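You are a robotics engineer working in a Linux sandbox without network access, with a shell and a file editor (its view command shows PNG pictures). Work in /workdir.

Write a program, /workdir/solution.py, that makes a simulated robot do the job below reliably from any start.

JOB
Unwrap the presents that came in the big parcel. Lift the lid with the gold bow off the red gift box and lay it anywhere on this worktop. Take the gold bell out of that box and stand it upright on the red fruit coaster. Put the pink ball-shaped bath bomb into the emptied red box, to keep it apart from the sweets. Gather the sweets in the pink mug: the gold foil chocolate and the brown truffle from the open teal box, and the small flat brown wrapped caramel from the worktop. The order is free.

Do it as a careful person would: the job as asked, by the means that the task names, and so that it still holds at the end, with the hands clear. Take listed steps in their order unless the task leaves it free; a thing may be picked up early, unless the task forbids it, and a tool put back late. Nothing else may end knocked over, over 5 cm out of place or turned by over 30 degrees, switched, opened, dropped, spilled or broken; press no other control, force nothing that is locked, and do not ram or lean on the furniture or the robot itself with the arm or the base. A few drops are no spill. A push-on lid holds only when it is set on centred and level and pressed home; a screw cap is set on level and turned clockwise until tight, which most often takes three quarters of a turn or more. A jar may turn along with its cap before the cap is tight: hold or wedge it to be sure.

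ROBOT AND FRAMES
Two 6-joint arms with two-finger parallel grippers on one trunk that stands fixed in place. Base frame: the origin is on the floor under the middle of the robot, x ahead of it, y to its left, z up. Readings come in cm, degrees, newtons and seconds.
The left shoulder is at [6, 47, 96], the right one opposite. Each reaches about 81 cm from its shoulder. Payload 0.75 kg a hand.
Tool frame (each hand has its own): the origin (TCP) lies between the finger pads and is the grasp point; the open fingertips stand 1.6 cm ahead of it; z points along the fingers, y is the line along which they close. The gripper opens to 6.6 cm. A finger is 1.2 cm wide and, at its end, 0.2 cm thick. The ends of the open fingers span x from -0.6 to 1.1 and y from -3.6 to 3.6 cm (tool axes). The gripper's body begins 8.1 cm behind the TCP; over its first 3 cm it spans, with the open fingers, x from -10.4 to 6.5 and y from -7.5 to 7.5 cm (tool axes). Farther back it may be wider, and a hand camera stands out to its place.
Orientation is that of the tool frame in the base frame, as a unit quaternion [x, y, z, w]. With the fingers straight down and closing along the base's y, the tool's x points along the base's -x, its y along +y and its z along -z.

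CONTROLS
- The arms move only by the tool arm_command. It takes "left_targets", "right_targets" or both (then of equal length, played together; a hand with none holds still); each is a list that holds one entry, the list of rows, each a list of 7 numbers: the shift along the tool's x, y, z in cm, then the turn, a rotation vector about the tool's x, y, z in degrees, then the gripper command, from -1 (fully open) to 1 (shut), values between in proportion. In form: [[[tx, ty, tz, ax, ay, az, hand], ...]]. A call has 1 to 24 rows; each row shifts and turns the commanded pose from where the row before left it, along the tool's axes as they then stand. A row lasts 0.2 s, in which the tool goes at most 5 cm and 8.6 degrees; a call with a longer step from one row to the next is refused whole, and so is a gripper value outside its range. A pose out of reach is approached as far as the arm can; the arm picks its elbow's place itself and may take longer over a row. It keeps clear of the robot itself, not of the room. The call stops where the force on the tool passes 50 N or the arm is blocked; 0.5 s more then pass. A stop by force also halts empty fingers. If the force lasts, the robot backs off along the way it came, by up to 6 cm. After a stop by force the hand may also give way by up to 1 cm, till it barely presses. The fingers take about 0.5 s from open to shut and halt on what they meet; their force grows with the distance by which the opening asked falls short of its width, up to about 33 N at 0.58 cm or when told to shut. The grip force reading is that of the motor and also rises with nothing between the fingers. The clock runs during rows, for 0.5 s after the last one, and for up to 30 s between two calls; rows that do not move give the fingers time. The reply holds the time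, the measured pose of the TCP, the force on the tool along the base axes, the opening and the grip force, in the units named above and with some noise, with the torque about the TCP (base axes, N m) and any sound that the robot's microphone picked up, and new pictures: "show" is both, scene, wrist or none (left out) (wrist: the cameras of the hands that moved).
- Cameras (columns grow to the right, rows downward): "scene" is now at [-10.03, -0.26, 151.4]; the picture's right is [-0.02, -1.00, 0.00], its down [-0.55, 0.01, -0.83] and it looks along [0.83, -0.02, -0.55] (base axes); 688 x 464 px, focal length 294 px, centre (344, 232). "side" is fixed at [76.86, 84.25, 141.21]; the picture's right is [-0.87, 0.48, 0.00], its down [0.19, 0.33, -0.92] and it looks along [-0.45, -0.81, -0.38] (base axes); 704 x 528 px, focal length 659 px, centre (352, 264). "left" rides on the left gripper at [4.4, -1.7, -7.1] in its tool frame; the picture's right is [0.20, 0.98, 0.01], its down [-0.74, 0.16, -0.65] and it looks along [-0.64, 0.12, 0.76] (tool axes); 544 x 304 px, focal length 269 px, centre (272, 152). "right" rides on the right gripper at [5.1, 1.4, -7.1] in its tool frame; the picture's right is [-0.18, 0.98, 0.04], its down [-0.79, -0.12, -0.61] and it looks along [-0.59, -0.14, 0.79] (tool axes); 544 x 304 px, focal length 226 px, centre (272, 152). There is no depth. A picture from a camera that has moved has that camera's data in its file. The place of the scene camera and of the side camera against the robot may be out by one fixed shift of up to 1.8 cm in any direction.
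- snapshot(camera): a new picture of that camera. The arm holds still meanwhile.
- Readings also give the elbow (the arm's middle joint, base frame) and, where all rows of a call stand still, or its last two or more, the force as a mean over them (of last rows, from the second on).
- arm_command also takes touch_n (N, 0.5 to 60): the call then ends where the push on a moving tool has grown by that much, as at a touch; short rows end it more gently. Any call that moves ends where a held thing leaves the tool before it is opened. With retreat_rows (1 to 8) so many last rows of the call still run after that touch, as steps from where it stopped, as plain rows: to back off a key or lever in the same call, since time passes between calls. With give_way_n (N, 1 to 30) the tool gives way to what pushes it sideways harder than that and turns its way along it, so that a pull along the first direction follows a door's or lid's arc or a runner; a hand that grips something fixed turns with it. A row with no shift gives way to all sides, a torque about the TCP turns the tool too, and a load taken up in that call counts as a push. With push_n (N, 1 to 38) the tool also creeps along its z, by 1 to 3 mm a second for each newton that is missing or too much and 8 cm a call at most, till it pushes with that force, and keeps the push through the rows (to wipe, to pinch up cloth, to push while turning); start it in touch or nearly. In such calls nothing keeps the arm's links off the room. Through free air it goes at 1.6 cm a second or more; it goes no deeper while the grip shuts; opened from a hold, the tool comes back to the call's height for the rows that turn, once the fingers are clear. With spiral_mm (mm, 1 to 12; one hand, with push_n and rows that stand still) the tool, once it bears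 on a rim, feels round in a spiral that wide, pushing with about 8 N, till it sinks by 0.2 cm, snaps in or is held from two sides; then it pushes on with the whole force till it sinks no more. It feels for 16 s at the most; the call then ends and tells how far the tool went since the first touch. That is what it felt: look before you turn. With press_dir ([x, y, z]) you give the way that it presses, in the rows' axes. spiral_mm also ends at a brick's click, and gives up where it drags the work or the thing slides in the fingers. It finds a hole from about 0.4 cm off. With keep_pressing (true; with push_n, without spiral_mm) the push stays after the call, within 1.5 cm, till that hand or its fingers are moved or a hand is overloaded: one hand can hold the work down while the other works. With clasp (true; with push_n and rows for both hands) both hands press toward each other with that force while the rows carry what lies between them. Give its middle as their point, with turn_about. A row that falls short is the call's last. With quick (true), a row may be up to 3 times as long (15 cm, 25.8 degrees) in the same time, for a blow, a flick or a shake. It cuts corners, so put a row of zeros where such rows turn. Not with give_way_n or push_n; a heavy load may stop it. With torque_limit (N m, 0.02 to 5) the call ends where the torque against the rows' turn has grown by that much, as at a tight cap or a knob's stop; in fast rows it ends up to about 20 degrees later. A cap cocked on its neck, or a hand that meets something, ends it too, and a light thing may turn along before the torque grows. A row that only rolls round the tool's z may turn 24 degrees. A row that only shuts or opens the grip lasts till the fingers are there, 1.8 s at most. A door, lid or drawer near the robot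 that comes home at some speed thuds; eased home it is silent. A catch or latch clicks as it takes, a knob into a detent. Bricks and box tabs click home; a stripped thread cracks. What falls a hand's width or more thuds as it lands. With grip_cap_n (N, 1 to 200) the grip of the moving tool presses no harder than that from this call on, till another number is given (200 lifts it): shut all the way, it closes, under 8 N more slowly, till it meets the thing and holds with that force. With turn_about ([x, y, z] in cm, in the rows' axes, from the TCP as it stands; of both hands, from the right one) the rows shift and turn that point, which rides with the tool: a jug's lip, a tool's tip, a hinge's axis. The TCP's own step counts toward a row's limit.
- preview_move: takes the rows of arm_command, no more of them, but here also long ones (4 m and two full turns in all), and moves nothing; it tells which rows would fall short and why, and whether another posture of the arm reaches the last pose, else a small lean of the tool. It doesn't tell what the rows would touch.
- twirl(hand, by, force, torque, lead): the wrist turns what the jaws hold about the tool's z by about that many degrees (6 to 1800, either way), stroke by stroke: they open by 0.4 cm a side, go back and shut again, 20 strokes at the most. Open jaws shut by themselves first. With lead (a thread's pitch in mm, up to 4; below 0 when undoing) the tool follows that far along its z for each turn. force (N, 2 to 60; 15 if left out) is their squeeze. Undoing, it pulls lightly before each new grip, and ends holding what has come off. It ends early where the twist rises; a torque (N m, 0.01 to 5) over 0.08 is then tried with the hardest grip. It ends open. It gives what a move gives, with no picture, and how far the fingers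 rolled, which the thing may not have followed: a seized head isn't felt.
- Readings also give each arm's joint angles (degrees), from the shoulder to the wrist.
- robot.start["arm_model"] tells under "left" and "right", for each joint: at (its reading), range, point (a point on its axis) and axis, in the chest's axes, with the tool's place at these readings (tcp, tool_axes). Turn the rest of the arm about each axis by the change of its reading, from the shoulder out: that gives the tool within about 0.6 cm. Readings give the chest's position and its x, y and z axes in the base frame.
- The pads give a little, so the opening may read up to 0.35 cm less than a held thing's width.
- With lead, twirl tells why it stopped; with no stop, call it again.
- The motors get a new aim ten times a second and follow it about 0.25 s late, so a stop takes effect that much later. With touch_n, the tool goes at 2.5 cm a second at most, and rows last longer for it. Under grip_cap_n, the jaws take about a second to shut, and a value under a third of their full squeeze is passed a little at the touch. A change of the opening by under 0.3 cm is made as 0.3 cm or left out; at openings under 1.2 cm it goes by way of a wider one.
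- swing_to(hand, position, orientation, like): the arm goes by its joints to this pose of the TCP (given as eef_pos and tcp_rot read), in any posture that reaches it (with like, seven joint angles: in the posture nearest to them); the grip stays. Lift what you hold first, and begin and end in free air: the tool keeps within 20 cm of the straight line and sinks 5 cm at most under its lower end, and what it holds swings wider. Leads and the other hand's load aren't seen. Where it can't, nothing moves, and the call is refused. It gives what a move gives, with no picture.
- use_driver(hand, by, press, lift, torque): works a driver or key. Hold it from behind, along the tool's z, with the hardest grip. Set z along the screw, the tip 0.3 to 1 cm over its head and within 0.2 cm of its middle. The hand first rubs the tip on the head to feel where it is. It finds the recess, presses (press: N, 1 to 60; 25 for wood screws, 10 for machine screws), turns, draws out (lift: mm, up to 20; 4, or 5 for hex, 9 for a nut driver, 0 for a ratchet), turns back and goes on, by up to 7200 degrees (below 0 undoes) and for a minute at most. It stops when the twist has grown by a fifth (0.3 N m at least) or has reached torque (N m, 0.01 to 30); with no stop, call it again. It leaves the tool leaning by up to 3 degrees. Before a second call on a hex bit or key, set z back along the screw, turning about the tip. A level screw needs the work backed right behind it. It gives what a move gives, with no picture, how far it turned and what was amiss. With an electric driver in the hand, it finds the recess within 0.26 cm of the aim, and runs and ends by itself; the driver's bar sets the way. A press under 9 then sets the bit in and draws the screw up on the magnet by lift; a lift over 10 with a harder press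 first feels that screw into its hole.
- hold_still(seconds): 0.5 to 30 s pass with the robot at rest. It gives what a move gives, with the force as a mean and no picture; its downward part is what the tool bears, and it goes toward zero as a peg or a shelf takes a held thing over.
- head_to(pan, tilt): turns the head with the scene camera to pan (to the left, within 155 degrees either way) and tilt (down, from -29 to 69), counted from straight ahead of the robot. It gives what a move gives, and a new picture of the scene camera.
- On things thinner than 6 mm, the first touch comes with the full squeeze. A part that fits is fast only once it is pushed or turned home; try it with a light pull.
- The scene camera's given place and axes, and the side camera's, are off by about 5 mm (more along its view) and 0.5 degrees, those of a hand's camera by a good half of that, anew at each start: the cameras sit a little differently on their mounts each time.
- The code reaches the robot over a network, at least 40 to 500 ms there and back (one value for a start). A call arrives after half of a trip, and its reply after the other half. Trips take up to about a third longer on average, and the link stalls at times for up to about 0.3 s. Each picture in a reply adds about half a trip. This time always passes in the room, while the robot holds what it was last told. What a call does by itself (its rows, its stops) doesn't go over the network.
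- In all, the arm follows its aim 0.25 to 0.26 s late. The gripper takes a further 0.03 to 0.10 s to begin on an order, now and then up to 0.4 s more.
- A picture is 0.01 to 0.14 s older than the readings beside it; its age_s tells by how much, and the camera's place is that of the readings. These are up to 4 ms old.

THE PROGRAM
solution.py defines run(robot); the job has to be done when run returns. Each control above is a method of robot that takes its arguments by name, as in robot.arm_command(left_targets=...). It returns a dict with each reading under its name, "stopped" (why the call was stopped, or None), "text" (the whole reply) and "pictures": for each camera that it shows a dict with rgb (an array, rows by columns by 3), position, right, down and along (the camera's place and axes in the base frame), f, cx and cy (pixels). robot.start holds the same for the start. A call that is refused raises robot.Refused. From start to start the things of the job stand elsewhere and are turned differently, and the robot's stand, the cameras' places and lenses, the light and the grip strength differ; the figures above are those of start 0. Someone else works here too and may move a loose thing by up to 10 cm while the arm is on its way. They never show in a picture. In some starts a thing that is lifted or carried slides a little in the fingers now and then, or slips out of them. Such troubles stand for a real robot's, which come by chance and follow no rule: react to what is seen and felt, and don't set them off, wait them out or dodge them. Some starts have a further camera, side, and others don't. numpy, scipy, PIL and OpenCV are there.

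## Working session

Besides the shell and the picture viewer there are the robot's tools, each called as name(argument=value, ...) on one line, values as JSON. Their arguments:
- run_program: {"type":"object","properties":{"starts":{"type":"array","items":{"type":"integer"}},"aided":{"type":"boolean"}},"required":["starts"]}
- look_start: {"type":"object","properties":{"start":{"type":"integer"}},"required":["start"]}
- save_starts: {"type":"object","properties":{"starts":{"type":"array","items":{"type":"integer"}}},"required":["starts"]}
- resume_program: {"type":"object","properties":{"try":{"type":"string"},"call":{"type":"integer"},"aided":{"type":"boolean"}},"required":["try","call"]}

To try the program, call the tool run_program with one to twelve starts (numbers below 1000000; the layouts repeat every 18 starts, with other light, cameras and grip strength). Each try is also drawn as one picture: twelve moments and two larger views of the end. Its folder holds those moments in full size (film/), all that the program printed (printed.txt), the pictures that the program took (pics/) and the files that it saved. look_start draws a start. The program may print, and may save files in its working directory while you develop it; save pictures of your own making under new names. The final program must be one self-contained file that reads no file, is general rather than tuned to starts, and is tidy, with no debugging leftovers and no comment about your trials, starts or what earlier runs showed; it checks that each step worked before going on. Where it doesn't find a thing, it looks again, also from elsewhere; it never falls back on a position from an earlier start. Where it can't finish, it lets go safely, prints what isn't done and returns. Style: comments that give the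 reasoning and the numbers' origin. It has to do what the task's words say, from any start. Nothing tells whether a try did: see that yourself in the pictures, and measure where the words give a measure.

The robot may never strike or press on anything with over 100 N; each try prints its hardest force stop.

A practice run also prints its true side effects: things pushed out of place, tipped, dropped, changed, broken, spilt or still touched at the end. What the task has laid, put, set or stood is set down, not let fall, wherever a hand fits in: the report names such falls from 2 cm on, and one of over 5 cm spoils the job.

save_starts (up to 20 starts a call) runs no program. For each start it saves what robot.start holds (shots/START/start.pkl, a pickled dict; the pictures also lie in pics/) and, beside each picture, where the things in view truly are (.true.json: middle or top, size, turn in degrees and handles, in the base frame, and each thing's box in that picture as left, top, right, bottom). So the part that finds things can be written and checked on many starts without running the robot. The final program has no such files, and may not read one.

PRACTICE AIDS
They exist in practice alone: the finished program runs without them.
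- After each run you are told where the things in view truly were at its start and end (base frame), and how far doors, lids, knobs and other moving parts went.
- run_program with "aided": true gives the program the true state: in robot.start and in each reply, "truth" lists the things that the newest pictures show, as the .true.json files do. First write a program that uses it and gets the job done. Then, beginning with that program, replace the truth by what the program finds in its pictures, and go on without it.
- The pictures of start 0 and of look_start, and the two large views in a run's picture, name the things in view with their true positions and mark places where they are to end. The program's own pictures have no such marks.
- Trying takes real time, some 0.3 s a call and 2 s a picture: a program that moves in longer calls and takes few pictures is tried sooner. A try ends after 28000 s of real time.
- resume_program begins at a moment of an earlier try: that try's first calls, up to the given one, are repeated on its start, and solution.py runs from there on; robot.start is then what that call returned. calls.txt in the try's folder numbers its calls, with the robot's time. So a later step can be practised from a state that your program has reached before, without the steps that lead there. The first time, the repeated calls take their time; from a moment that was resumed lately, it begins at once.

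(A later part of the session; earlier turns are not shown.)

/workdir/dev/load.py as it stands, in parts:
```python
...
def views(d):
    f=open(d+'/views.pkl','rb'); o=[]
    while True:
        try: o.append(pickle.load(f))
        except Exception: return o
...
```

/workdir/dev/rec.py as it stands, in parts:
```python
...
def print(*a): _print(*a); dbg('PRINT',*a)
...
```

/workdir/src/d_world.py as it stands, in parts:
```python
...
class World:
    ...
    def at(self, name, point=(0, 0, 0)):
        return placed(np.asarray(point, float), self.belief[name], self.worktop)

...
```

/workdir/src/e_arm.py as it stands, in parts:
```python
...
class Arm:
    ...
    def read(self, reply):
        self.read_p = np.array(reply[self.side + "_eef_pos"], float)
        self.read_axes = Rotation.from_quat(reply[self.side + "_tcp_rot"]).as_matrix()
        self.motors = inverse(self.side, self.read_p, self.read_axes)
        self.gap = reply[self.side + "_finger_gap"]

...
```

```bash
cd /workdir && cat src/e_arm.py src/f_plan.py
```

```text
# ------------------------------------------------------------------------------------------ arms

class Failed(Exception):
    """A step did not work; the text says why."""


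class Lost(Failed):
    """A thing was looked for everywhere, in vain."""


class Load:
    """A thing in the fingers: its foot, axes and shape in the tool frame."""

    def __init__(self, name, state, worktop, p, tool):
        kind = KINDS[name]
        self.name, self.state = name, state
        self.foot = (placed(np.zeros(3), state, worktop) - p) @ tool
        self.middle = (placed(kind.middle, state, worktop) - p) @ tool
        self.axes = tool.T @ turn(UP, state[3])
        self.parts = [(placed(part, state, worktop) - p) @ tool for part in kind.parts + kind.extras]
        points = np.vstack(self.parts)
        if len(points) < 30:
            points = np.unique(((points[:, None] + points) / 2).reshape(-1, 3).round(2), axis=0)
        # Farthest-point sampling keeps the extremes, which are what can collide.
        chosen = [length(points - self.middle).argmax()]
        for _ in range(39):
            chosen.append(length(points[:, None] - points[chosen]).min(1).argmax())
        self.points = points[chosen]


class Arm:
    """One arm, moved in true joint angles, that is, readings corrected by the calibration."""

    # Friction holds each joint this far behind its command (a little under the measured half band).
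    FRICTION = np.array([0.12, 0.8, 0.4, 0.12, 0.15, 0.12])

    def __init__(self, robot, side, belief):
        self.robot, self.side, self.belief = robot, side, belief
        self.read(robot.start)
        self.adopt_reading()
        self.opening, self.load = FULL_GAP, None
        self.lens = (np.array(robot.start["pictures"][side]["position"]) - self.read_p) @ self.read_axes
        self.gaze = np.array([0.5, 0, 1.0]) - self.lens  # from the lens to between the fingertips
        self.gaze /= length(self.gaze)

    def read(self, reply):
        self.read_p = np.array(reply[self.side + "_eef_pos"], float)
        self.read_axes = Rotation.from_quat(reply[self.side + "_tcp_rot"]).as_matrix()
        self.motors = inverse(self.side, self.read_p, self.read_axes)
        self.gap = reply[self.side + "_finger_gap"]

    def adopt_reading(self):
        """Rows are relative to the robot's last command, so that command is tracked here."""
        self.aim = self.read_p, self.read_axes
        self.wanted = self.motors.copy()
        self.trim, self.way = np.zeros(6), np.zeros(6)

    def error(self, q):
        return joint_error(self.side, q, self.belief[self.side])

    @property
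    def joints(self):
        return self.motors + self.error(self.motors)

    @property
    def pose(self):
        return forward(self.side, self.joints)[:2]

    def slack(self, q):
        """Degrees left to the nearest joint bound; below 0 the posture is out of reach."""
        motors = q - self.belief[self.side][:6]
        out = UPPER_ARM * np.sin(np.radians(q[..., 1] + CRANK)) + FOREARM * np.sin(np.radians(q[..., 1] + q[..., 2]))
        # The wrist also keeps 14 cm off the waist's axis, near which the waist would have to whirl.
        return np.minimum(np.minimum(motors - JOINT_LOW, JOINT_HIGH - motors).min(-1), 2 * (out - 14))

    def bounded(self, q):
        """The nearest postures that the joints can take; on the way they may pass their bounds a little."""
        offsets = self.belief[self.side][:6]
        return np.clip(q, JOINT_LOW - 2.5 + offsets, JOINT_HIGH + 2.5 + offsets)

    def send(self, rows, **options):
        grip = float(np.clip(1 - 2 * self.opening / FULL_GAP, -1, 1))
        rows = [[*map(float, row), grip] for row in rows]
        for first in range(0, len(rows), 24):
            try:
                reply = self.robot.arm_command(**{self.side + "_targets": [rows[first:first + 24]]}, **options)
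            except self.robot.Refused as refusal:
                self.adopt_reading()
                raise Failed(str(refusal)) from refusal
            self.read(reply)
            if reply["stopped"] or "out of reach" in reply["text"]:
                self.adopt_reading()
                raise Failed(reply["stopped"] or "the arm fell short")

    def follow(self, path, pace=3.5, rest=1):
        """Go through the postures of path, at most pace cm a row, easing in and out."""
        path = np.atleast_2d(path)
        path = np.vstack([self.motors, path - self.error(path - self.error(path))])
        path = np.clip(path, JOINT_LOW - 2.5, JOINT_HIGH + 2.5)
        # Rows needed for each leg; a degree at the three big joints moves the tool up to 1.2 cm.
        steps = np.diff(path, axis=0)
        p = forward(self.side, path)[0]
        need = np.max([length(np.diff(p, axis=0)) / pace, length(steps[:, :3]) / (2.2 * pace),
                       np.abs(steps[:, 3:]).max(1) / min(6.0, 3 * pace)], axis=0)
        marks = np.r_[0, np.cumsum(need + 1e-6)]
        count = int(np.ceil(marks[-1])) + (2 if marks[-1] > 1 else 0)
        speeds = np.minimum(1, np.minimum(np.arange(count) + 1, count - np.arange(count)) / 3)
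        rows, before = [], self.motors
        for t in np.cumsum(speeds) / speeds.sum() * marks[-1]:
            q = np.array([np.interp(t, marks, column) for column in path.T])
            moved = np.abs(q - before) > 0.08
            self.way = np.where(moved, np.sign(q - before), self.way)
            before = np.where(moved, q, before)
            rows += self.rows_to(*forward(self.side, q + self.lead(q))[:2])
        self.wanted = path[-1]
        self.send(rows + [np.zeros(6)] * rest)

    def lead(self, q):
        """How far beyond q the command has to lie. The shoulder's sag and friction grow with reach."""
        out = length((forward(self.side, q)[0] - SHOULDER[self.side])[:2]) - 30
        return self.trim + self.way * self.FRICTION + out * (0.012 * self.way[1] - 0.025) * np.eye(6)[1]

    def rows_to(self, p, axes):
        """Rows from the last command to this pose, within the 5 cm and 8.6 degrees of a row."""
        start, frame = self.aim
        spin = rotation_vector(frame.T @ axes)
        count = int(max(length(p - start) / 4.8, length(spin) / 8.3)) + 1
        self.aim = p, axes
        return [np.r_[(frame @ rotation(spin * i / count)).T @ (p - start), spin] / count for i in range(count)]

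    def miss(self):
        """From where the tool is to where it was sent."""
        return forward(self.side, self.wanted)[0] - self.read_p

    def learn(self, share=0.8):
        """In free air, what a joint falls short by is sag, to be added to later commands."""
        self.trim = np.clip(self.trim + share * np.clip(self.wanted - self.motors, -1.5, 1.5), -3, 3)

    def posture(self, p, axes):
        """Joint angles for a pose; beyond reach the fingers tilt away from the shoulder as far as needed."""
        out = p - SHOULDER[self.side]
        cosine = (out @ out + HAND ** 2 - WRIST_REACH ** 2) / (2 * HAND * length(out))
        excess = np.degrees(np.arccos(axes[:, 2] @ out / length(out)) - np.arccos(np.clip(cosine, -1, 1)))
        hinge = np.cross(axes[:, 2], out)
        return inverse(self.side, p, turn(hinge / length(hinge), max(excess, 0)) @ axes)

    def line(self, p, axes=None, pace=1.5):
        """Move the tool along a straight line."""
        start, frame = self.pose
        spin = np.zeros(3) if axes is None else rotation_vector(frame.T @ axes)
        shares = np.linspace(0, 1, int(length(p - start)) + 2)[1:]
        self.follow([self.posture(start + t * (p - start), frame @ rotation(t * spin)) for t in shares], pace)

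    def approach(self, p, axes, back, short=0.0):
        """Come from the side of back to so far short of p, each leg mending the last one's miss.

        False if the tool is held up: it stays behind, and does not come on when asked once more.
        """
        for left in (9.5, 8.0, 6.0, 4.5, 3.2, 2.0, 1.1, 0.4, 0.0):
            if left == short or short < left < (self.pose[0] - p) @ back - 0.5:
                self.line(p + left * back, axes)
                behind = -self.miss() @ back
                if behind > 0.7:
                    self.learn(0.7 / behind)
                    self.line(p + left * back, axes)
                    if -self.miss() @ back > behind - 0.2:
                        self.learn(-0.7 / behind)
                        return False
                self.learn()
        return True

    def touch_down(self, p, axes, beyond):
        """Sink toward p and up to so far beyond. At a touch the soft arm stays behind its command."""
        least = np.inf
        for height in np.arange(self.pose[0][2] - p[2] - 0.3, -beyond, -0.3):
            self.line(p + height * UP, axes)
            least = min(least, -self.miss()[2])
            if -self.miss()[2] > max(least, -0.1) + 0.45:
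                return True
        return False

    def open_to(self, gap):
        self.opening = min(gap, FULL_GAP)
        for _ in range(3):
            self.send([np.zeros(6)] * 2)
            if abs(self.gap - self.opening) < 0.35:
                return

    def shut(self, force):
        """Close with that force until the fingers have come to rest."""
        self.opening = 0.0
        for _ in range(6):
            before = self.gap
            self.send([np.zeros(6)] * 2, grip_cap_n=force)
            if abs(self.gap - before) < 0.05:
                return


# -------------------------------------------------------------------------------------- planning

class Plan:
    """The best tool pose of a family, found by a random search that narrows down on its best finds.

    family(*parameters) gives positions, axes and a cost; nearness to joint bounds and obstacles is added.
    """

    WORST = 30.0  # the cost of fingers 3 mm inside a wall, which a light box still gives way to

    def __init__(self, world, arm, family, bounds, gap, load=None, ignore=None, vessel=None, margin=0.0):
        self.world, self.arm, self.family, self.gap = world, arm, family, gap
        self.load, self.ignore, self.vessel, self.margin = load, ignore, vessel, margin
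        low, high = np.array(bounds, float).T
        random = np.random.default_rng(0)
        tries = random.uniform(low, high, (400 * len(low), len(low)))
        for spread in (0.08, 0.04, 0.02, 0.01, 0.0):
            costs = self.rate(tries)
            best = tries[np.argsort(costs)[:12]]
            self.choice, self.cost = best[0], costs.min()
            nearby = np.repeat(best, 15, 0) + random.normal(0, spread, (180, len(low))) * (high - low)
            tries = np.vstack([best, np.clip(nearby, low, high)])

    def rate(self, tries):
        p, axes, cost = self.family(*tries.T)
        q = inverse(self.arm.side, p, axes)
        slack = self.arm.slack(q)
        cost = cost + np.where(slack > 0, 2 * np.exp(-np.abs(slack) / 4), 1000 - slack)
        hopeful = cost < self.WORST
        if hopeful.any():
            rooms = self.world.clearances(self.arm, q[hopeful], self.gap, self.load, self.ignore, self.vessel)
            rooms -= self.margin
            if not self.margin:
                # The clutter map errs on the large side, so it weighs in but forbids no grip.
                cost[hopeful] += 14 / (1 + np.exp(np.minimum(rooms[0], 9) / np.where(rooms[0] > 0, 0.7, 2.5)))
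                rooms = rooms[1:]
            tight = 12 * np.exp(-np.maximum(rooms, -1) / 0.33) + np.exp(-np.maximum(rooms, 0) / 1.2)
            cost[hopeful] += tight.sum(0)
        return np.where(hopeful, cost, cost + 500)

    @property
    def pose(self):
        """The chosen pose, for the things' places as they are now believed."""
        p, axes, _ = self.family(*self.choice[:, None])
        return p[0], axes[0]


def plan_route(world, arm, goal):
    """The postures on the way to goal: the joints turn evenly, and the hand rises over what lies between.

    The way is tried at many heights, and the cheapest course through that grid is found step by step.
    A load goes low, where a slip does least harm; an empty hand gives things a wide berth.
    """
    p, axes, _ = forward(arm.side, np.array([arm.joints, goal]))
    levels = np.sort(np.r_[p[:, 2], world.worktop + np.arange(3, 40, 1.5)])
    first, last = np.searchsorted(levels, p[:, 2])
    q = np.linspace(*([arm.posture(np.r_[p[i, :2], z], axes[i]) for z in levels] for i in (0, 1)), 30)
    q = arm.bounded(q)
    p, axes, _ = forward(arm.side, q)
    lowest = arm.load.points if arm.load else block((0, 1), (-3.4, 3.4), (TIP,))
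    height = p[..., 2] + (axes[..., 2, :] @ lowest.T).min(-1) - world.worktop
    rooms = world.clearances(arm, q.reshape(-1, 6), arm.gap, arm.load).reshape(-1, *height.shape)
    # The clutter map errs on the large side, so it must not outweigh a thing that is surely there.
    rooms = np.array([np.maximum(rooms[0], 0), *np.maximum([*rooms[1:], height], -1)])
    # With these weights a load keeps some 3 cm from everything, and an empty hand 5 cm.
    if arm.load:
        rate = 1 + 50 * np.exp(-rooms / 0.7).sum(0) + 0.2 * np.abs(height)
    else:
        rate = 1 + 50 * np.exp(-rooms / 1.0).sum(0) + 0.1 * np.maximum(15 - height, 0)
    across, upward = (length(np.diff(p, axis=i)) + np.abs(np.diff(q, axis=i)).max(-1) / 5 for i in (0, 1))
    climbs = np.cumsum(np.pad(upward * (rate[:, 1:] + rate[:, :-1]), ((0, 0), (1, 0))), 1)
    strides = np.pad(across * (rate[1:] + rate[:-1]), ((1, 0), (0, 0)))
    totals, origins = np.where(np.arange(len(levels)) == first, 0, np.inf), []
    for stride, climb in zip(strides, climbs):
        options = (totals + stride)[:, None] + np.abs(climb[:, None] - climb)
        totals = options.min(0)
        origins.append(options.argmin(0))
    route = []
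    for postures, origin in zip(q[::-1], origins[::-1]):
        route += [postures[round(k)] for k in np.linspace(last, origin[last], abs(last - origin[last]) + 1)]
        last = origin[last]
    return route[::-1]


def tilted(heading, tilt):
    """Turns that swing what points down toward this heading."""
    return turn(UP, heading) @ turn(Y, -tilt) @ turn(UP, -heading)


def plan_look(world, arm, point, distance, slant, away_from):
    """A pose that shows the point at that slant from above, past the fingers and all else that could hide it."""
    gaze = world.picture(arm.side).clearest_gaze() if arm.load else arm.gaze
    out = bearing(point - SHOULDER[arm.side])
    inside = [name for name in world.standing if world.distance(name, point) < 0]
    vessel = any(KINDS[name].wall for name in inside)

    def family(yaw, heading, tilt, far):
        axes = tilted(out + heading, tilt) @ attitude(out + yaw)
        sight = axes @ gaze
        off_slant = (np.degrees(np.arccos(-sight[:, 2])) - slant) / (10 if vessel else 28)
        cost = 0.2 * (far - distance) + off_slant ** 2 + (yaw / 70) ** 2 + (tilt * heading / 2000) ** 2
        ray = point - np.arange(2, 20, 1.5)[:, None, None] * sight
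        for name in world.standing.difference(inside):
            cost += 1.5 * np.clip(3 - world.distance(name, ray).min(0), 0, 5)
        for earlier in away_from:
            cost += 4 * np.exp(-(length(sight - earlier) / 0.3) ** 2)
        return point - axes @ arm.lens - far[:, None] * sight, axes, cost

    bounds = [(-150, 150), (-60, 60), (-25, 60), (distance, 70)]
    return Plan(world, arm, family, bounds, FULL_GAP, arm.load, margin=2.5)


def lid_grips(world, arm, name):
    """Across one of the bow's two stiff loops, which stand 1.8 cm high; the knot is too low for a firm hold."""
    def family(pitch, along, loop, flip):
        axes = attitude(world.belief[name][3] + BOW_SKEW + 180 * np.round(flip), pitch)
        spot = (np.sign(loop) * along)[:, None] * turn(UP, BOW_SKEW)[:, 0] + (KINDS[name].high[2] + 1.1) * UP
        return world.at(name, spot) - axes @ [0.45, 0, 0.9], axes, (pitch / 35) ** 2 + 3 * (along - 2.0) ** 2

    return [Plan(world, arm, family, [band, (1.8, 2.8), (-1, 1), (0, 1)], 4.6, ignore=name)
            for band in ((-25, 20), (20, 38), (38, 56))]


def bell_grips(world, arm, name):
    """Across the bulge of the wooden handle, 7.3 cm above the bell's lip."""
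    def family(yaw, pitch, depth):
        axes = attitude(yaw, pitch)
        pinch = 0.4 * X + depth[:, None] * UP
        cost = (pitch / 40) ** 2 + 2 * (depth - 0.2) ** 2
        return world.at(name, (0, 0, 7.3)) - np.einsum("nij,nj->ni", axes, pinch), axes, cost

    return [Plan(world, arm, family, [(-180, 180), band, (0.2, 0.9)], 3.8, ignore=name, vessel=world.vessel_of(name))
            for band in ((-15, 20), (20, 32), (32, 42), (42, 56))]


def bomb_grips(world, arm, name):
    """About its middle. Its belt can be as wide as the open fingers; on a slant it is narrower."""
    width = 2 * KINDS[name].high[0] * world.belief[name][4]
    slant = np.interp(width, (5.9, 6.6), (0, 38))

    def family(yaw, pitch, lean):
        axes = attitude(yaw, pitch, lean)
        p = world.middle(name) - axes @ [0.45, 0, 0.7]
        tips = p[:, None, 2] + axes[:, 2] @ block((0, 1), (-3.4, 3.4), (TIP,)).T - world.worktop
        cost = (pitch / 35) ** 2 + ((np.abs(lean) - slant) / 4) ** 2 + 30 * np.maximum(0.3 - tips.min(1), 0)
        return p, axes, cost

    return [Plan(world, arm, family, [(-180, 180), (-30, 50), (-42, 42)], FULL_GAP, ignore=name)]


def sweet_grips(world, arm, name):
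    """About its middle, by the very fingertips, since the fingers hardly fit into the box or the mug."""
    vessel = world.vessel_of(name)

    def family(yaw, pitch, lean):
        axes = attitude(yaw, pitch, lean)
        return world.middle(name) - axes @ [0.45, 0, 1.0], axes, (pitch / 25) ** 2 + (lean / 12) ** 2

    gap = 2 * KINDS[name].high[0] + (0.65 if vessel else 2.0)
    return [Plan(world, arm, family, [(-180, 180), (-35, 45), (-25, 25)], gap, ignore=name, vessel=vessel)]


def caramel_grips(world, arm, name):
    """Across it, behind its middle and on a slant, so that it can be fed into the mug end first."""
    def family(pitch, along, flip):
        axes = attitude(world.belief[name][3] + flip, pitch)
        spot = world.middle(name) - (np.sign(pitch) * along)[:, None] * turn(UP, world.belief[name][3] + flip)[..., 0]
        return spot - axes @ [0.45, 0, 1.15], axes, (pitch / 45) ** 2 + 2 * (along - 1.3) ** 2

    return [Plan(world, arm, family, [band, (0, 1.3), (flip, flip)], 4.6, ignore=name)
            for band in ((-42, -25), (-25, -5), (5, 32), (32, 50)) for flip in (0, 180)]


def upright_over(load, spot, yaw, tip=0.0):
    """The tool poses that stand the load there, turned to yaw and tipped a little about the closing line."""
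    axes = turn(UP, yaw) @ load.axes.T @ turn(Y, -np.asarray(tip, float))
    return spot - axes @ load.foot, axes


def onto_coaster(world, arm, load, gap):
    """Tipped by a few degrees, which gains reach, the broad bell still rocks upright by itself."""
    def family(yaw, tip, dx, dy):
        spot = world.at("coaster") + np.c_[dx, dy, COASTER_HEIGHT + 3.1 * np.abs(np.radians(tip))]
        return *upright_over(load, spot, yaw, tip), (tip / 4) ** 2 + 3 * (dx ** 2 + dy ** 2)

    return Plan(world, arm, family, [(-180, 180), (-9, 9), (-0.7, 0.7), (-0.7, 0.7)], gap + 2, load, "coaster")


def into_red_box(world, arm, load, gap):
    def family(yaw, pitch, lean, dx, dy, above):
        axes = attitude(yaw, pitch, lean)
        spot = world.at("red box") + np.c_[dx, dy, BOX_FLOOR + length(load.middle - load.foot) + above]
        return spot - axes @ load.middle, axes, (pitch / 25) ** 2 + (lean / 12) ** 2 + 4 * above

    bounds = [(-180, 180), (-30, 35), (-10, 10), (-2, 2), (-2, 2), (0, 1.2)]
    return Plan(world, arm, family, bounds, FULL_GAP, load, vessel="red box")


def into_mug(world, arm, load, gap):
    """As deep as the fingers fit. The caramel is longer than the mug is wide, so it has to go in steeply."""
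    long = load.name == "caramel"

    def family(yaw, pitch, lean, dx, dy, height):
        axes = attitude(yaw, pitch, lean)
        cost = 2.5 * (height - MUG_HEIGHT + 3.5) + 0.5 * (dx ** 2 + dy ** 2)
        if long:
            cost += 60 * np.maximum(0.8 - np.abs(axes[:, 2] @ load.axes[:, 0]), 0)
        return world.at("mug") + np.c_[dx, dy, height] - axes @ load.middle, axes, cost

    bounds = [(-180, 180), (-45, 50), (-45, 45), (-1.5, 1.5), (-1.5, 1.5), (MUG_HEIGHT - 3.5, MUG_HEIGHT + 1)]
    return Plan(world, arm, family, bounds, gap + 0.4, load, vessel="mug")


def onto_worktop(world, arm, load, gap, liking):
    """On a bare spot; liking(spots) is the cost of each."""
    free = world.free_radius(load.name)
    outline = (load.points - load.foot) @ load.axes * [1, 1, 0]

    def family(x, y, yaw):
        spot = np.c_[x, y, np.full(len(x), world.worktop)]
        room = cell_values(free, spot[:, None] + outline @ turn(UP, -yaw)).min(1)
        room = np.minimum(room, cell_values(free, spot) - KINDS[load.name].high[1])
        cost = liking(spot) + 5 * np.exp(-room / 1.5) + 100 * (room <= 0) - 0.5 * np.cos(np.radians(yaw - load.state[3]))
        return *upright_over(load, spot, yaw), cost

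    return Plan(world, arm, family, [(20, 65), (-60, 60), (-180, 180)], min(gap + 2, FULL_GAP), load, load.name)
```

```bash
cd /workdir && cat src/a_kin.py; cat dev/mkstocks.py dev/stock.py dev/load.py dev/build.sh; ls runs | tr '\n' ' '
```

```text
"""Unwrap the presents: lid off, bell onto the coaster, bath bomb into the box, sweets into the mug.

The arms' readings are out by up to 2 cm and 6 degrees, far more than the room that the fingers have
in the boxes and the mug. So one Kalman filter (Belief) holds both the places of the things and the
errors of the arms and cameras, and every picture refines both by fitting outlines. Grips and paths
are chosen from many candidates by reach and clearance. Each thing is looked at again just before it
is gripped, and after it is set down.

Units are cm, degrees and newtons, in the base frame unless said otherwise.
"""
import contextlib
import itertools

import cv2
import numpy as np
from scipy import ndimage
from scipy.spatial.transform import Rotation

X, Y, UP = np.eye(3)

# ------------------------------------------------------------------------------------ kinematics

# Measured off robot.start["arm_model"]; the upper arm is cranked against its joint's zero.
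SHOULDER = {"left": np.array([6.0, 47.0, 96.0]), "right": np.array([6.0, -47.0, 96.0])}
UPPER_ARM, FOREARM, HAND, CRANK = 30.585, 30.0, 20.0, 11.23
# Joints here: waist, shoulder, elbow, forearm roll, wrist pitch, hand roll. The bounds lie inside
# the robot's own, keep the elbow bent (the robot stops at 98 % stretch) and the wrist off its pole.
JOINT_LOW = np.array([-115.0, -70.0, 42.0, -95.0, 18.0, -150.0])
JOINT_HIGH = np.array([115.0, 62.0, 160.0, 95.0, 122.0, 150.0])
WRIST_REACH = 58.4  # from the shoulder, with the elbow at its bound
FINGERS_DOWN = np.diag([-1.0, 1.0, -1.0])
FULL_GAP, TIP = 6.6, 1.6


def turn(axis, degrees):
    """Rotation matrices about one axis, for one angle or an array of them."""
    a = np.radians(np.asarray(degrees, float))[..., None, None]
    k = np.cross(np.eye(3), axis)
    return np.eye(3) + np.sin(a) * k + (1 - np.cos(a)) * (k @ k)


def rotation(vector):
    return cv2.Rodrigues(np.radians(np.asarray(vector, float)))[0]


def rotation_vector(matrix):
    return Rotation.from_matrix(matrix).as_rotvec(degrees=True)


def length(v):
    return np.linalg.norm(v, axis=-1)


def bearing(v):
    return np.degrees(np.arctan2(v[..., 1], v[..., 0]))


def attitude(yaw, pitch=0.0, lean=0.0):
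    """Fingers down, pitched forward about their closing line, leant sideways, then yawed."""
    return turn(UP, yaw) @ turn(X, lean) @ turn(Y, -np.asarray(pitch, float)) @ FINGERS_DOWN


def grid(*axes):
    """All combinations of the values, as one flat array for each axis."""
    return [a.ravel() for a in np.meshgrid(*axes, indexing="ij")]


def forward(side, q):
    """Tool position, tool axes and elbow position for joint angles q (any leading shape)."""
    waist = turn(UP, q[..., 0])
    elbow = SHOULDER[side] + UPPER_ARM * (waist @ turn(Y, q[..., 1] + CRANK))[..., 2]
    fore = waist @ turn(Y, q[..., 1] + q[..., 2])
    tool = fore @ turn(UP, q[..., 3]) @ turn(Y, q[..., 4]) @ turn(UP, q[..., 5])
    return elbow + FOREARM * fore[..., 2] + HAND * tool[..., 2], tool, elbow


def inverse(side, p, tool):
    """Joint angles, elbow up. Out of reach the arm comes out straight, and so out of bounds."""
    w = p - HAND * tool[..., 2] - SHOULDER[side]
    d = np.clip(length(w), 5.0, UPPER_ARM + FOREARM - 1e-6)
    bend = np.degrees(np.arccos((d * d - UPPER_ARM ** 2 - FOREARM ** 2) / (2 * UPPER_ARM * FOREARM)))
    upper = np.degrees(np.arctan2(length(w[..., :2]), w[..., 2])
                       - np.arccos((d * d + UPPER_ARM ** 2 - FOREARM ** 2) / (2 * UPPER_ARM * d)))
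    m = np.swapaxes(turn(UP, bearing(w)) @ turn(Y, upper + bend), -1, -2) @ tool
    return np.stack([bearing(w), upper - CRANK, bend + CRANK, bearing(m[..., 2]),
                     np.degrees(np.arccos(np.clip(m[..., 2, 2], -1, 1))),
                     np.degrees(np.arctan2(m[..., 2, 1], -m[..., 2, 0]))], -1)


def joint_error(side, q, calibration):
    """True minus read joint angles: fixed offsets, and sag in proportion to each joint's load."""
    p, tool, elbow = forward(side, q)
    wrist = p - HAND * tool[..., 2]
    fore = (wrist - elbow) / FOREARM
    across = turn(UP, q[..., 0])[..., 1]
    pitch_axis = np.cross(fore, tool[..., 2])
    pitch_axis = pitch_axis / np.maximum(length(pitch_axis), 1e-6)[..., None]
    weight_at = wrist + 7.0 * tool[..., 2]
    # Each load is the lever of the hand's weight about that joint, as a share of its longest lever.
    joints = ((across, SHOULDER[side], 60.0), (across, elbow, 35.0),
              (fore, wrist, 7.0), (pitch_axis, wrist, 7.0))
    error = np.zeros(np.shape(q)) + calibration[:6]
    for i, (axis, pivot, longest) in enumerate(joints):
        error[..., i + 1] += calibration[6 + i] * np.sum(axis * np.cross(UP, weight_at - pivot), -1) / longest
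    return error
import sys; sys.path.insert(0,'/workdir/dev')
from stock import *
def one(r):
    V=views(r); J,W,vs=fresh(V); J.take_stock(); T=V[0]['T']
    t=None
    for d in V:
        if 'caramel' in d['T']: t=d['T']['caramel'][:2]+(W.at('gift')-T['red box'][:3])[:2]; break
    if t is None:
        d=[d for d in V if d['tag']=='shut' and 'caramel' in d['standing']]; d=[x for x in V if x['tag']==['caramel',None]][1]; t=d['belief']['mean'][d['belief']['slots']['caramel']][:2]
    return r.split('/')[-1],(W.belief.__dict__,W.standing,W.casts,W.clutter.votes.astype(np.float16),t)
import multiprocessing as mp
R=sorted(sum([glob.glob('/workdir/runs/'+a) for a in sys.argv[1:]],[]))
D=pickle.load(open('/workdir/dev/stocks.pkl','rb')) if os.path.exists('/workdir/dev/stocks.pkl') else {}
D.update(mp.Pool().map(one,R)); pickle.dump(D,open('/workdir/dev/stocks.pkl','wb'))
for r in D: print(r[9:],D[r][4],end='; ')
# offline replay of the first survey; stock.py [-v] run globs
import sys,os,time; sys.path.insert(0,'/workdir/dev')
os.environ['OMP_NUM_THREADS']=os.environ['OPENBLAS_NUM_THREADS']='1'
from load import *
src(globals()); np.set_printoptions(precision=1,suppress=True,linewidth=200); cv2.setNumThreads(1)
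exec('def _draw'+open('/workdir/dev/rec.py').read().split('def _draw')[1].split('def _wrap')[0])
VERB='-v' in sys.argv; os.makedirs('/tmp/st',exist_ok=True)
def fresh(V):
    vs=[restore(globals(),d)[1] for d in V[:10]]; W0=restore(globals(),V[9])[0]
    A=Arm.__init__; Arm.__init__=lambda *a:None; J=Job(None); Arm.__init__=A; W=J.world; W.arms=W0.arms
    for v in vs: v.belief=W.belief; v.masks={}; v.refresh()
    for a in W.arms.values(): a.belief=W.belief
    J.survey=lambda s:vs; J.find=lambda n:None
    return J,W,vs
def one(r):
    V=views(r); J,W,vs=fresh(V); t=time.time()
    if VERB:
        m=World.measure
        def mm(W,v,n,st,ev):
            x=m(W,v,n,st,ev); s=Sighting(v,W.kind(n),st,W.worktop,ev)
            print(vs.index(v)+1,v.camera[0],n[:4],'s%.2f f%.2f seen%.2f'%(s.score,s.fill,s.seen),'chi %.0f'%x[0],x[1][1][[3,4,5,6,7,9]] if x[1] else '',getattr(W,'note','')); return x
        World.measure=mm
    sc=[]; mx=max
    def mx2(*a,**k):
        if k and type(a[0][0])==tuple: sc.extend(round(x[0],1) for x in a[0])
        return __builtins__.max(*a,**k)
    globals()["max"]=mx2; J.take_stock()
    if VERB:
        for i,v in enumerate(vs): cv2.imwrite(f'/tmp/st/v{i+1:02}.jpg',_draw(W,W.enter(v),W.standing))
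    T=V[0]['T']; names=[n for n in KINDS if n in W.standing]; k=lambda n:n.replace('gift','red box')
    e={n:W.at(n)-T[k(n)][:3] for n in names if k(n) in T}; off=np.median(list(e.values()),0) if e else 0
    b=V[-1]['belief']; o=[]
    for s in SHOULDER:
        q=inverse(s,SHOULDER[s]*[1,.5,1]+[40,0,0],attitude(0,10)); f=lambda c:forward(s,q+joint_error(s,q,c))[0]
        o.append(f(W.belief[s])-f(b['mean'][b['slots'][s]]))
    return f"{r.split('/')[-1]} {time.time()-t:.0f}s n{len(names)} off {off} "+' '.join(f'{n[:4]} {length(x-off):.1f}' for n,x in e.items())+f' tcp {length(o[0]):.1f} {length(o[1]):.1f} {np.array(sc)}'
if __name__=='__main__':
    R=sorted(sum([glob.glob('/workdir/runs/'+a) for a in sys.argv[1:] if a[0]!='-'],[]))
    import multiprocessing as mp
    for x in (map if VERB else mp.Pool().imap)(one,R): print(x)
def stocks():
    for r,(b,st,casts,votes,t) in pickle.load(open('/workdir/dev/stocks.pkl','rb')).items():
        V=views('/workdir/runs/'+r); J,W,vs=fresh(V); W.belief.__dict__.update(b); W.standing=set(st); W.casts=casts; W.clutter.votes=votes.astype(np.float32)
        for v in vs: W.enter(v)
        yield r,V,W,vs,t
import pickle,glob,sys
def views(d):
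    f=open(d+'/views.pkl','rb'); o=[]
    while True:
        try: o.append(pickle.load(f))
        except Exception: return o
def src(g,upto='z'):
    for f in sorted(glob.glob('/workdir/src/*.py')):
        if f.split('/')[-1][0]<=upto: exec(compile(open(f).read(),f,'exec'),g)
def restore(g,d):
    """World and View as they were just before update d"""
    import types,copy,numpy as np
    W=g['World'].__new__(g['World']); W.belief=g['Belief'](); W.belief.__dict__.update(copy.deepcopy(d['belief']))
    W.standing=set(d['standing']); W.casts=d['casts']; W.clutter=g['Clutter'](); W.clutter.set_heights(d['heights'].astype(int)); W.clutter.free=d['free']; W.rejected=[]; W.glimpses={}
    W.arms={}
    v=g['View'].__new__(g['View']); v.__dict__.update(d['view']); v.belief=W.belief; v.postures={}
    for s,(q,gap,l) in d['postures'].items():
        if l: L=g['Load'].__new__(g['Load']); L.__dict__.update(l); l=L
        v.postures[s]=(q,gap,l); a=g['Arm'].__new__(g['Arm']); a.side,a.belief,a.motors,a.gap,a.load,a.lens=s,W.belief,q,gap,l,d['lens'][s]; W.arms[s]=a
    v.smooth=g['blurred'](v.rgb,0.8); v.wobble=np.zeros(6); v.masks={}; v.glimpses={}; v.refresh(); v.T=d['T']; W.enter(v)
    return W,v
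#!/bin/bash
# build.sh [peek|log|final]
cd /workdir; cat src/*.py > solution.py
if [ "$1" != final ]; then if [ "$1" = peek ]; then echo "PEEK=1" >> solution.py; else echo "PEEK=0" >> solution.py; fi; cat dev/rec.py >> solution.py; fi
[ -n "$2" ] && cat $2 >> solution.py
python -c "compile(open('solution.py').read(),'s','exec')"
002_start16 003_start16 003_start2 003_start9 004_start9 005_start16 005_start9 007_start0 007_start1 007_start10 007_start11 007_start12 007_start14 007_start3 007_start5 007_start7 007_start8 008_start0 009_start0 010_start0 010_start1 011_start1 012_start1 013_start0 013_start1 013_start2 013_start3 013_start5 013_start6 014_start0 015_start0 015_start10 015_start11 015_start2 015_start3 015_start5 015_start6 015_start7 016_start5 017_start5 018_start1 018_start12 018_start13 018_start14 018_start15 018_start16 018_start17 018_start4 018_start8 018_start9 # notes (dev)
```

```bash
cd /workdir && cat dev/rec.py; python - <<'E'
import sys; sys.path.insert(0,'dev')
from load import *
import numpy as np
np.set_printoptions(precision=1,suppress=True)
for r in sorted(glob.glob('runs/01[58]*')):
    V=views(r); c=[i for i,d in enumerate(V) if 'caramel' in d['T']]
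    print(r,len(V),list(V[0]['T']),c[:3], [i for i,x in enumerate(V) if x['tag']==['caramel',None]][:4])
E
```

```text
# ---- development only: recorder
import pickle as _pk, time as _t, traceback as _tb, copy as _cp
np.set_printoptions(precision=2,suppress=True,linewidth=220)
_out=open('out.txt','w'); _vf=open('views.pkl','wb'); _D=dict(n=0,T={},calls=0,clock=0,F=0)
def dbg(*a): _out.write(f"{_D['calls']:3} "+' '.join(f'{x:.2f}' if isinstance(x,float) else str(x) for x in a)+'\n'); _out.flush()
_print=print
def print(*a): _print(*a); dbg('PRINT',*a)
_NAMES={'fruit coaster':'coaster','chocolate truffle':'truffle','wrapped caramel':'caramel','bell ornament':'bell','box lid':'lid','bath bomb':'bath bomb','foil chocolate':'foil chocolate'}
class _Robot:
    def __init__(s,r):
        s.r=r; s.start=dict(r.start); s.Refused=r.Refused
        if 'STATE' in globals(): s.start['pictures']={c:dict(position=[0,0,0]) for c in('left','right')}
    def __getattr__(s,n):
        def f(**k):
            r=getattr(s.r,n)(**k); _D['calls']+=1; _D['clock']=r.get('clock',_D['clock']); _D['last']=r
            if r.get('pictures'):
                _D['T']={}
                for t in r.get('truth') or []:
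                    if 'size' not in t: continue
                    nm=_NAMES.get(t['name']); c=np.array(t['centre'])
                    if t['name']=='gift box': nm='teal box' if t['size'][0]<11.5 else 'red box'
                    if t['name']=='mug' and t['size'][0]<11.9: nm='mug'; c=c-turn(UP,t['yaw'])@[1.9,0,0]
                    if nm: _D['T'][nm]=np.r_[c[:2],t['foot_top_z'][0],t['yaw'],t['tilt']]
            if r.get('stopped'): dbg('STOPPED',r['stopped'])
            for l in r['text'].split('\n'):
                if 'sound' in l or 'heard' in l: dbg('SOUND',l)
            return r
        return f
def _draw(W,v,seen,k=2):
    im=cv2.resize(v.rgb[...,::-1],None,fx=k,fy=k,interpolation=cv2.INTER_CUBIC)
    for n in W.standing:
        for p in W.parts(n):
            if v.depth(p).min()>1: cv2.polylines(im,[(((v.polygon(p)+.5)*k-.5)*16).astype(np.int32)],True,(0,255,0) if n in seen else (0,200,255),1,shift=4)
    cs,_=cv2.findContours((~v.clear).astype(np.uint8),cv2.RETR_LIST,cv2.CHAIN_APPROX_SIMPLE); cv2.drawContours(im,[c*k for c in cs],-1,(255,0,0),1)
    return im if v.camera=='scene' else im[::-1,::-1]
def _wrap(cls,name):
    def deco(f):
        o=getattr(cls,name); setattr(cls,name,lambda *a,**k: f(o,*a,**k))
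    return deco
def _save(W,v,tag):
    _pk.dump(dict(n=_D['n'],tag=tag,view={k:getattr(v,k) for k in('camera','f','rgb','shape','centre','given')},postures={s:(q,g,l and l.__dict__) for s,(q,g,l) in v.postures.items()},belief=W.belief.__dict__,standing=W.standing,casts=W.casts,T=v.T,lens={s:a.lens for s,a in W.arms.items()},heights=W.clutter.heights.astype(np.uint8),free=W.clutter.free),_vf); _vf.flush()
@_wrap(View,'__init__')
def _(o,v,*a): o(v,*a); v.T=dict(_D['T'])
@_wrap(World,'measure')
def _(o,W,v,n,*a):
    r=o(W,v,n,*a); _D.setdefault('chi',{}).setdefault(n,[]).append(int(min(r[0],999)) if r[1] else '-'); return r
@_wrap(World,'update')
def _(o,W,v,sought=(),**k):
    _D['n']+=1; _save(W,v,list(sought)); _D['chi']={}; seen=o(W,v,sought,**k)
    e=' '.join(f"{n[:4]}{W.at(n)-v.T[n.replace('gift','red box')][:3]}" for n in set(sought) if n in seen and n.replace('gift','red box') in v.T and len(sought)<3)
    if k.get('within')!=4: dbg(f"view{_D['n']}",v.camera[0],('/'.join(n[:4] for n in dict.fromkeys(sought) if n) if len(sought)<3 else 'all')+':',' '.join((n[:4].upper() if n in seen else n[:4])+','.join(map(str,c)) for n,c in _D['chi'].items()),e)
    cv2.imwrite(f"v{_D['n']:02}.jpg",_draw(W,v,seen),[1,80]); return seen
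@_wrap(World,'candidates')
def _(o,W,vs,n,*a):
    r=o(W,vs,n,*a); dbg('cand',n,*[x[:4] for x in r]); return r
def _plan(pl):
    q=inverse(pl.arm.side,*pl.pose); W=pl.world
    rm=W.clearances(pl.arm,q[None],pl.gap,pl.load,pl.ignore,pl.vessel)[:,0]; nm=['clutter','top']+list(W.standing-{pl.ignore})
    dbg('PLAN',pl.family.__qualname__.split('.')[0],pl.arm.side,pl.choice.round(1),'cost',pl.cost,'p',pl.pose[0].round(1),'q',q.round().astype(int),' '.join(f'{n}:{x:.1f}' for n,x in zip(nm,rm) if x<2.0))
@_wrap(Job,'choose_grip')
def _(o,J,*a): r=o(J,*a); _plan(r); a[1]=='bath bomb' and dbg('  size',J.world.belief[a[1]][4:]*[6.1,5.8]); return r
@_wrap(Job,'destination')
def _(o,J,e,arm,*a):
    r=o(J,e,arm,*a)
    if arm.load: _plan(r[0])
    return r
_ff=open('fric.txt','w')
@_wrap(Arm,'follow')
def _(o,a,*x,**k):
    m=a.motors; o(a,*x,**k); _ff.write(' '.join(f'{v:.3f}' for v in np.r_[a.side=='left',bool(a.load),m,a.motors,a.wanted,inverse(a.side,*a.aim),a.way,_D['last'][a.side+'_force']])+'\n'); _ff.flush()
_L=[]
@_wrap(Arm,'line')
def _(o,a,*x,**k): o(a,*x,**k); _L.append('('+','.join(str(int(round(10*m))) for m in a.miss())+')')
def _peek(a,tag):
    if PEEK:
        W=_D['W']; v=W.enter(W.picture(a.side)); _D['n']+=1; _save(W,v,tag); cv2.imwrite(f"v{_D['n']:02}.jpg",_draw(W,v,()),[1,80]); dbg(f"view{_D['n']}",tag)
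for _n in('approach','touch_down'):
    @_wrap(Arm,_n)
    def _(o,a,p,*x,_n=_n,**k):
        _L.clear(); r=o(a,p,*x,**k); dbg(' ',_n,r,''.join(_L),'off',a.pose[0]-p); return r
@_wrap(Arm,'shut')
def _(o,a,*x): r=o(a,*x); dbg('  shut',a.gap,_D['last'].get(a.side+'_grasp_force')); _peek(a,'shut'); return r
@_wrap(Job,'let_go')
def _(o,J,a,*x): g=a.gap; _peek(a,'letgo'); o(J,a,*x); dbg('  let go',g,a.gap)
@_wrap(Job,'shed')
def _(o,J,*a):
    _L.clear()
    try: o(J,*a)
    finally: dbg('  shed',a[1],a[0].gap,''.join(_L))
@_wrap(World,'sweets_in_mug')
def _(o,W,v):
    r=o(W,v); _D['n']+=1; _save(W,v,'inmug'); cv2.imwrite(f"v{_D['n']:02}.jpg",_draw(W,v,()),[1,80]); dbg(f"view{_D['n']}",'SWEETS',r); return r
_route=plan_route
def plan_route(W,a,goal):
    r=np.array(_route(W,a,goal)); rm=W.clearances(a,r,a.gap,a.load)
    if a.load or rm[1:,3:-3].size and rm[1:,3:-3].min()<1.5:
        P,A,_=forward(a.side,r); h=P[:,2]+((A[:,2]@a.load.points.T).min(1) if a.load else 0)-W.worktop; s=np.r_[0,np.cumsum(length(np.diff(P,axis=0)))]
        dbg('  route',bool(a.load),'room',rm[0].min(),rm[1:].min(),'h',*np.interp(np.arange(0,s[-1],5),s,h).round().astype(int))
    return r
@_wrap(World,'__init__')
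def _(o,W,*a): o(W,*a); _D['W']=W
import zlib as _z,base64 as _b
def _dump(J,e):
    W=J.world; st=dict(job={k:v for k,v in J.__dict__.items() if k not in('robot','world','arms')},world={k:v for k,v in W.__dict__.items() if k not in('robot','belief','arms','clutter')},belief=W.belief.__dict__,votes=W.clutter.votes.astype(np.float16),arms={s:{k:v for k,v in a.__dict__.items() if k not in('robot','belief','load')} for s,a in W.arms.items()},errand=e.name,calls=_D['calls'])
    open(f"state_{_D['calls']}_{e.name[:4]}.pkl",'wb').write(_z.compress(_pk.dumps(st)))
@_wrap(Job,'carry_out')
def _(o,J,e,*a):
    if _D.get('skip') and e.name!=_D['skip'] or e.name in _D.get('leave',()): return J.done.add(e.name)
    _D['skip']=None; _dump(J,e); dbg('ERRAND',e.name); return o(J,e,*a)
@_wrap(Job,'take_stock')
def _(o,J):
    if 'STATE' not in globals(): return o(J)
    st=_pk.loads(_z.decompress(_b.b64decode(STATE))); W=J.world; J.__dict__.update(st['job']); W.__dict__.update(st['world']); W.belief.__dict__.update(st['belief']); W.clutter.votes=st['votes'].astype(np.float32); W.remap()
    for s,a in W.arms.items(): a.__dict__.update(st['arms'][s])
    _D['skip']=st['errand']; _D['calls']=st['calls']; _D['n']=30
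_run=run
def run(robot):
    t=_t.process_time()
    try: _run(_Robot(robot))
    except Exception: dbg(_tb.format_exc()); _print(_tb.format_exc()[-150:])
    dbg('END clock',_D['clock'],'cpu',_t.process_time()-t,_D['W'].belief['left'],_D['W'].belief['right'])
runs/015_start0 82 ['lid', 'coaster', 'caramel', 'mug', 'foil chocolate', 'truffle', 'bath bomb', 'red box'] [0, 1, 2] [44, 45, 46, 47]
runs/015_start10 104 [] [2, 3, 12] [44, 45, 46, 47]
runs/015_start11 82 ['lid', 'coaster', 'caramel', 'mug', 'foil chocolate', 'truffle', 'bath bomb', 'red box', 'teal box'] [0, 1, 2] [44, 45, 46, 47]
runs/015_start2 84 ['lid', 'coaster', 'caramel', 'mug', 'foil chocolate', 'truffle', 'bath bomb', 'red box', 'teal box'] [0, 1, 2] [44, 45, 46, 47]
runs/015_start3 92 ['lid', 'coaster', 'caramel', 'mug', 'foil chocolate', 'truffle', 'bath bomb', 'red box', 'teal box'] [0, 1, 2] [48, 49, 50, 51]
runs/015_start5 87 ['lid', 'coaster', 'caramel', 'mug', 'foil chocolate', 'truffle', 'bath bomb', 'red box'] [0, 1, 2] [44, 45, 46, 47]
runs/015_start6 88 ['lid', 'coaster', 'caramel', 'mug', 'foil chocolate', 'truffle', 'bath bomb', 'red box', 'teal box'] [0, 1, 2] [44, 45, 46, 47]
runs/015_start7 81 ['lid', 'coaster', 'caramel', 'mug', 'foil chocolate', 'truffle', 'bath bomb', 'red box', 'teal box'] [0, 1, 2] [44, 45, 46, 47]
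runs/018_start1 93 ['lid', 'coaster', 'caramel', 'mug', 'foil chocolate', 'truffle', 'bath bomb', 'red box', 'teal box'] [0, 1, 2] [48, 49, 50, 51]
runs/018_start12 340 ['lid', 'coaster', 'caramel', 'mug', 'foil chocolate', 'truffle', 'bath bomb', 'red box', 'teal box'] [0, 1, 2] [105, 108, 109, 110]
runs/018_start13 100 [] [3, 13, 79] [48, 49, 50, 53]
runs/018_start14 114 ['lid', 'coaster', 'caramel', 'mug', 'foil chocolate', 'truffle', 'bath bomb', 'red box', 'teal box'] [0, 1, 2] [48, 49, 50, 51]
runs/018_start15 94 ['lid', 'coaster', 'caramel', 'mug', 'foil chocolate', 'truffle', 'bath bomb', 'red box', 'teal box'] [0, 1, 2] [48, 49, 50, 51]
runs/018_start16 102 ['lid', 'coaster', 'caramel', 'mug', 'foil chocolate', 'truffle', 'bath bomb', 'red box', 'teal box'] [0, 1, 2] [49, 50, 51, 52]
runs/018_start17 154 ['lid', 'coaster', 'caramel', 'mug', 'foil chocolate', 'truffle', 'bath bomb', 'red box', 'teal box'] [0, 1, 2] [48, 49, 50, 51]
runs/018_start4 116 [] [3, 13, 29] [48, 49, 50, 51]
runs/018_start8 94 ['lid', 'coaster', 'caramel', 'mug', 'foil chocolate', 'truffle', 'bath bomb', 'red box', 'teal box'] [0, 1, 2] [48, 49, 50, 51]
runs/018_start9 137 ['lid', 'coaster', 'caramel', 'mug', 'foil chocolate', 'truffle', 'bath bomb', 'red box', 'teal box'] [0, 1, 2] [57, 60, 63, 66]
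```

```bash
cd /workdir && python - <<'E'
s=open('dev/mkstocks.py').read()
s=s.replace("""t=d['T']['caramel'][:2]+(W.at('gift')-T['red box'][:3])[:2]; break""","""t=d['T']['caramel'][:2]+((W.at('gift')-T['red box'][:3])[:2] if 'red box' in T else 0); break""")
open('dev/mkstocks.py','w').write(s)
E
time python dev/mkstocks.py '015*' '018*' '013*' '014*'
```

```text
0 [43.8 35.8]; 1 [36.3 27.3]; 2 [37.5 46.4]; 3 [40.3 48.7]; 5 [51.6 18.4]; 6 [42.1 45.6]; 0 [43.8 35.8]; 0 [43.8 35.9]; 10 [54.8 49.2]; 11 [42.4 51.1]; 2 [37.5 46.4]; 3 [40.3 48.7]; 5 [51.7 18.4]; 6 [42.1 45.6]; 7 [41.7 36. ]; 1 [36.5 27.3]; 12 [56.7 57.2]; 13 [48.9 58.2]; 14 [34.1 44.4]; 15 [50.7 39.5]; 16 [36.7 44.5]; 17 [40.1 35.3]; 4 [33.8 42.4]; 8 [33.1 42.2]; 9 [34.8 56. ]; 
real	3m55.628s
user	7m25.738s
sys	0m3.953s
```

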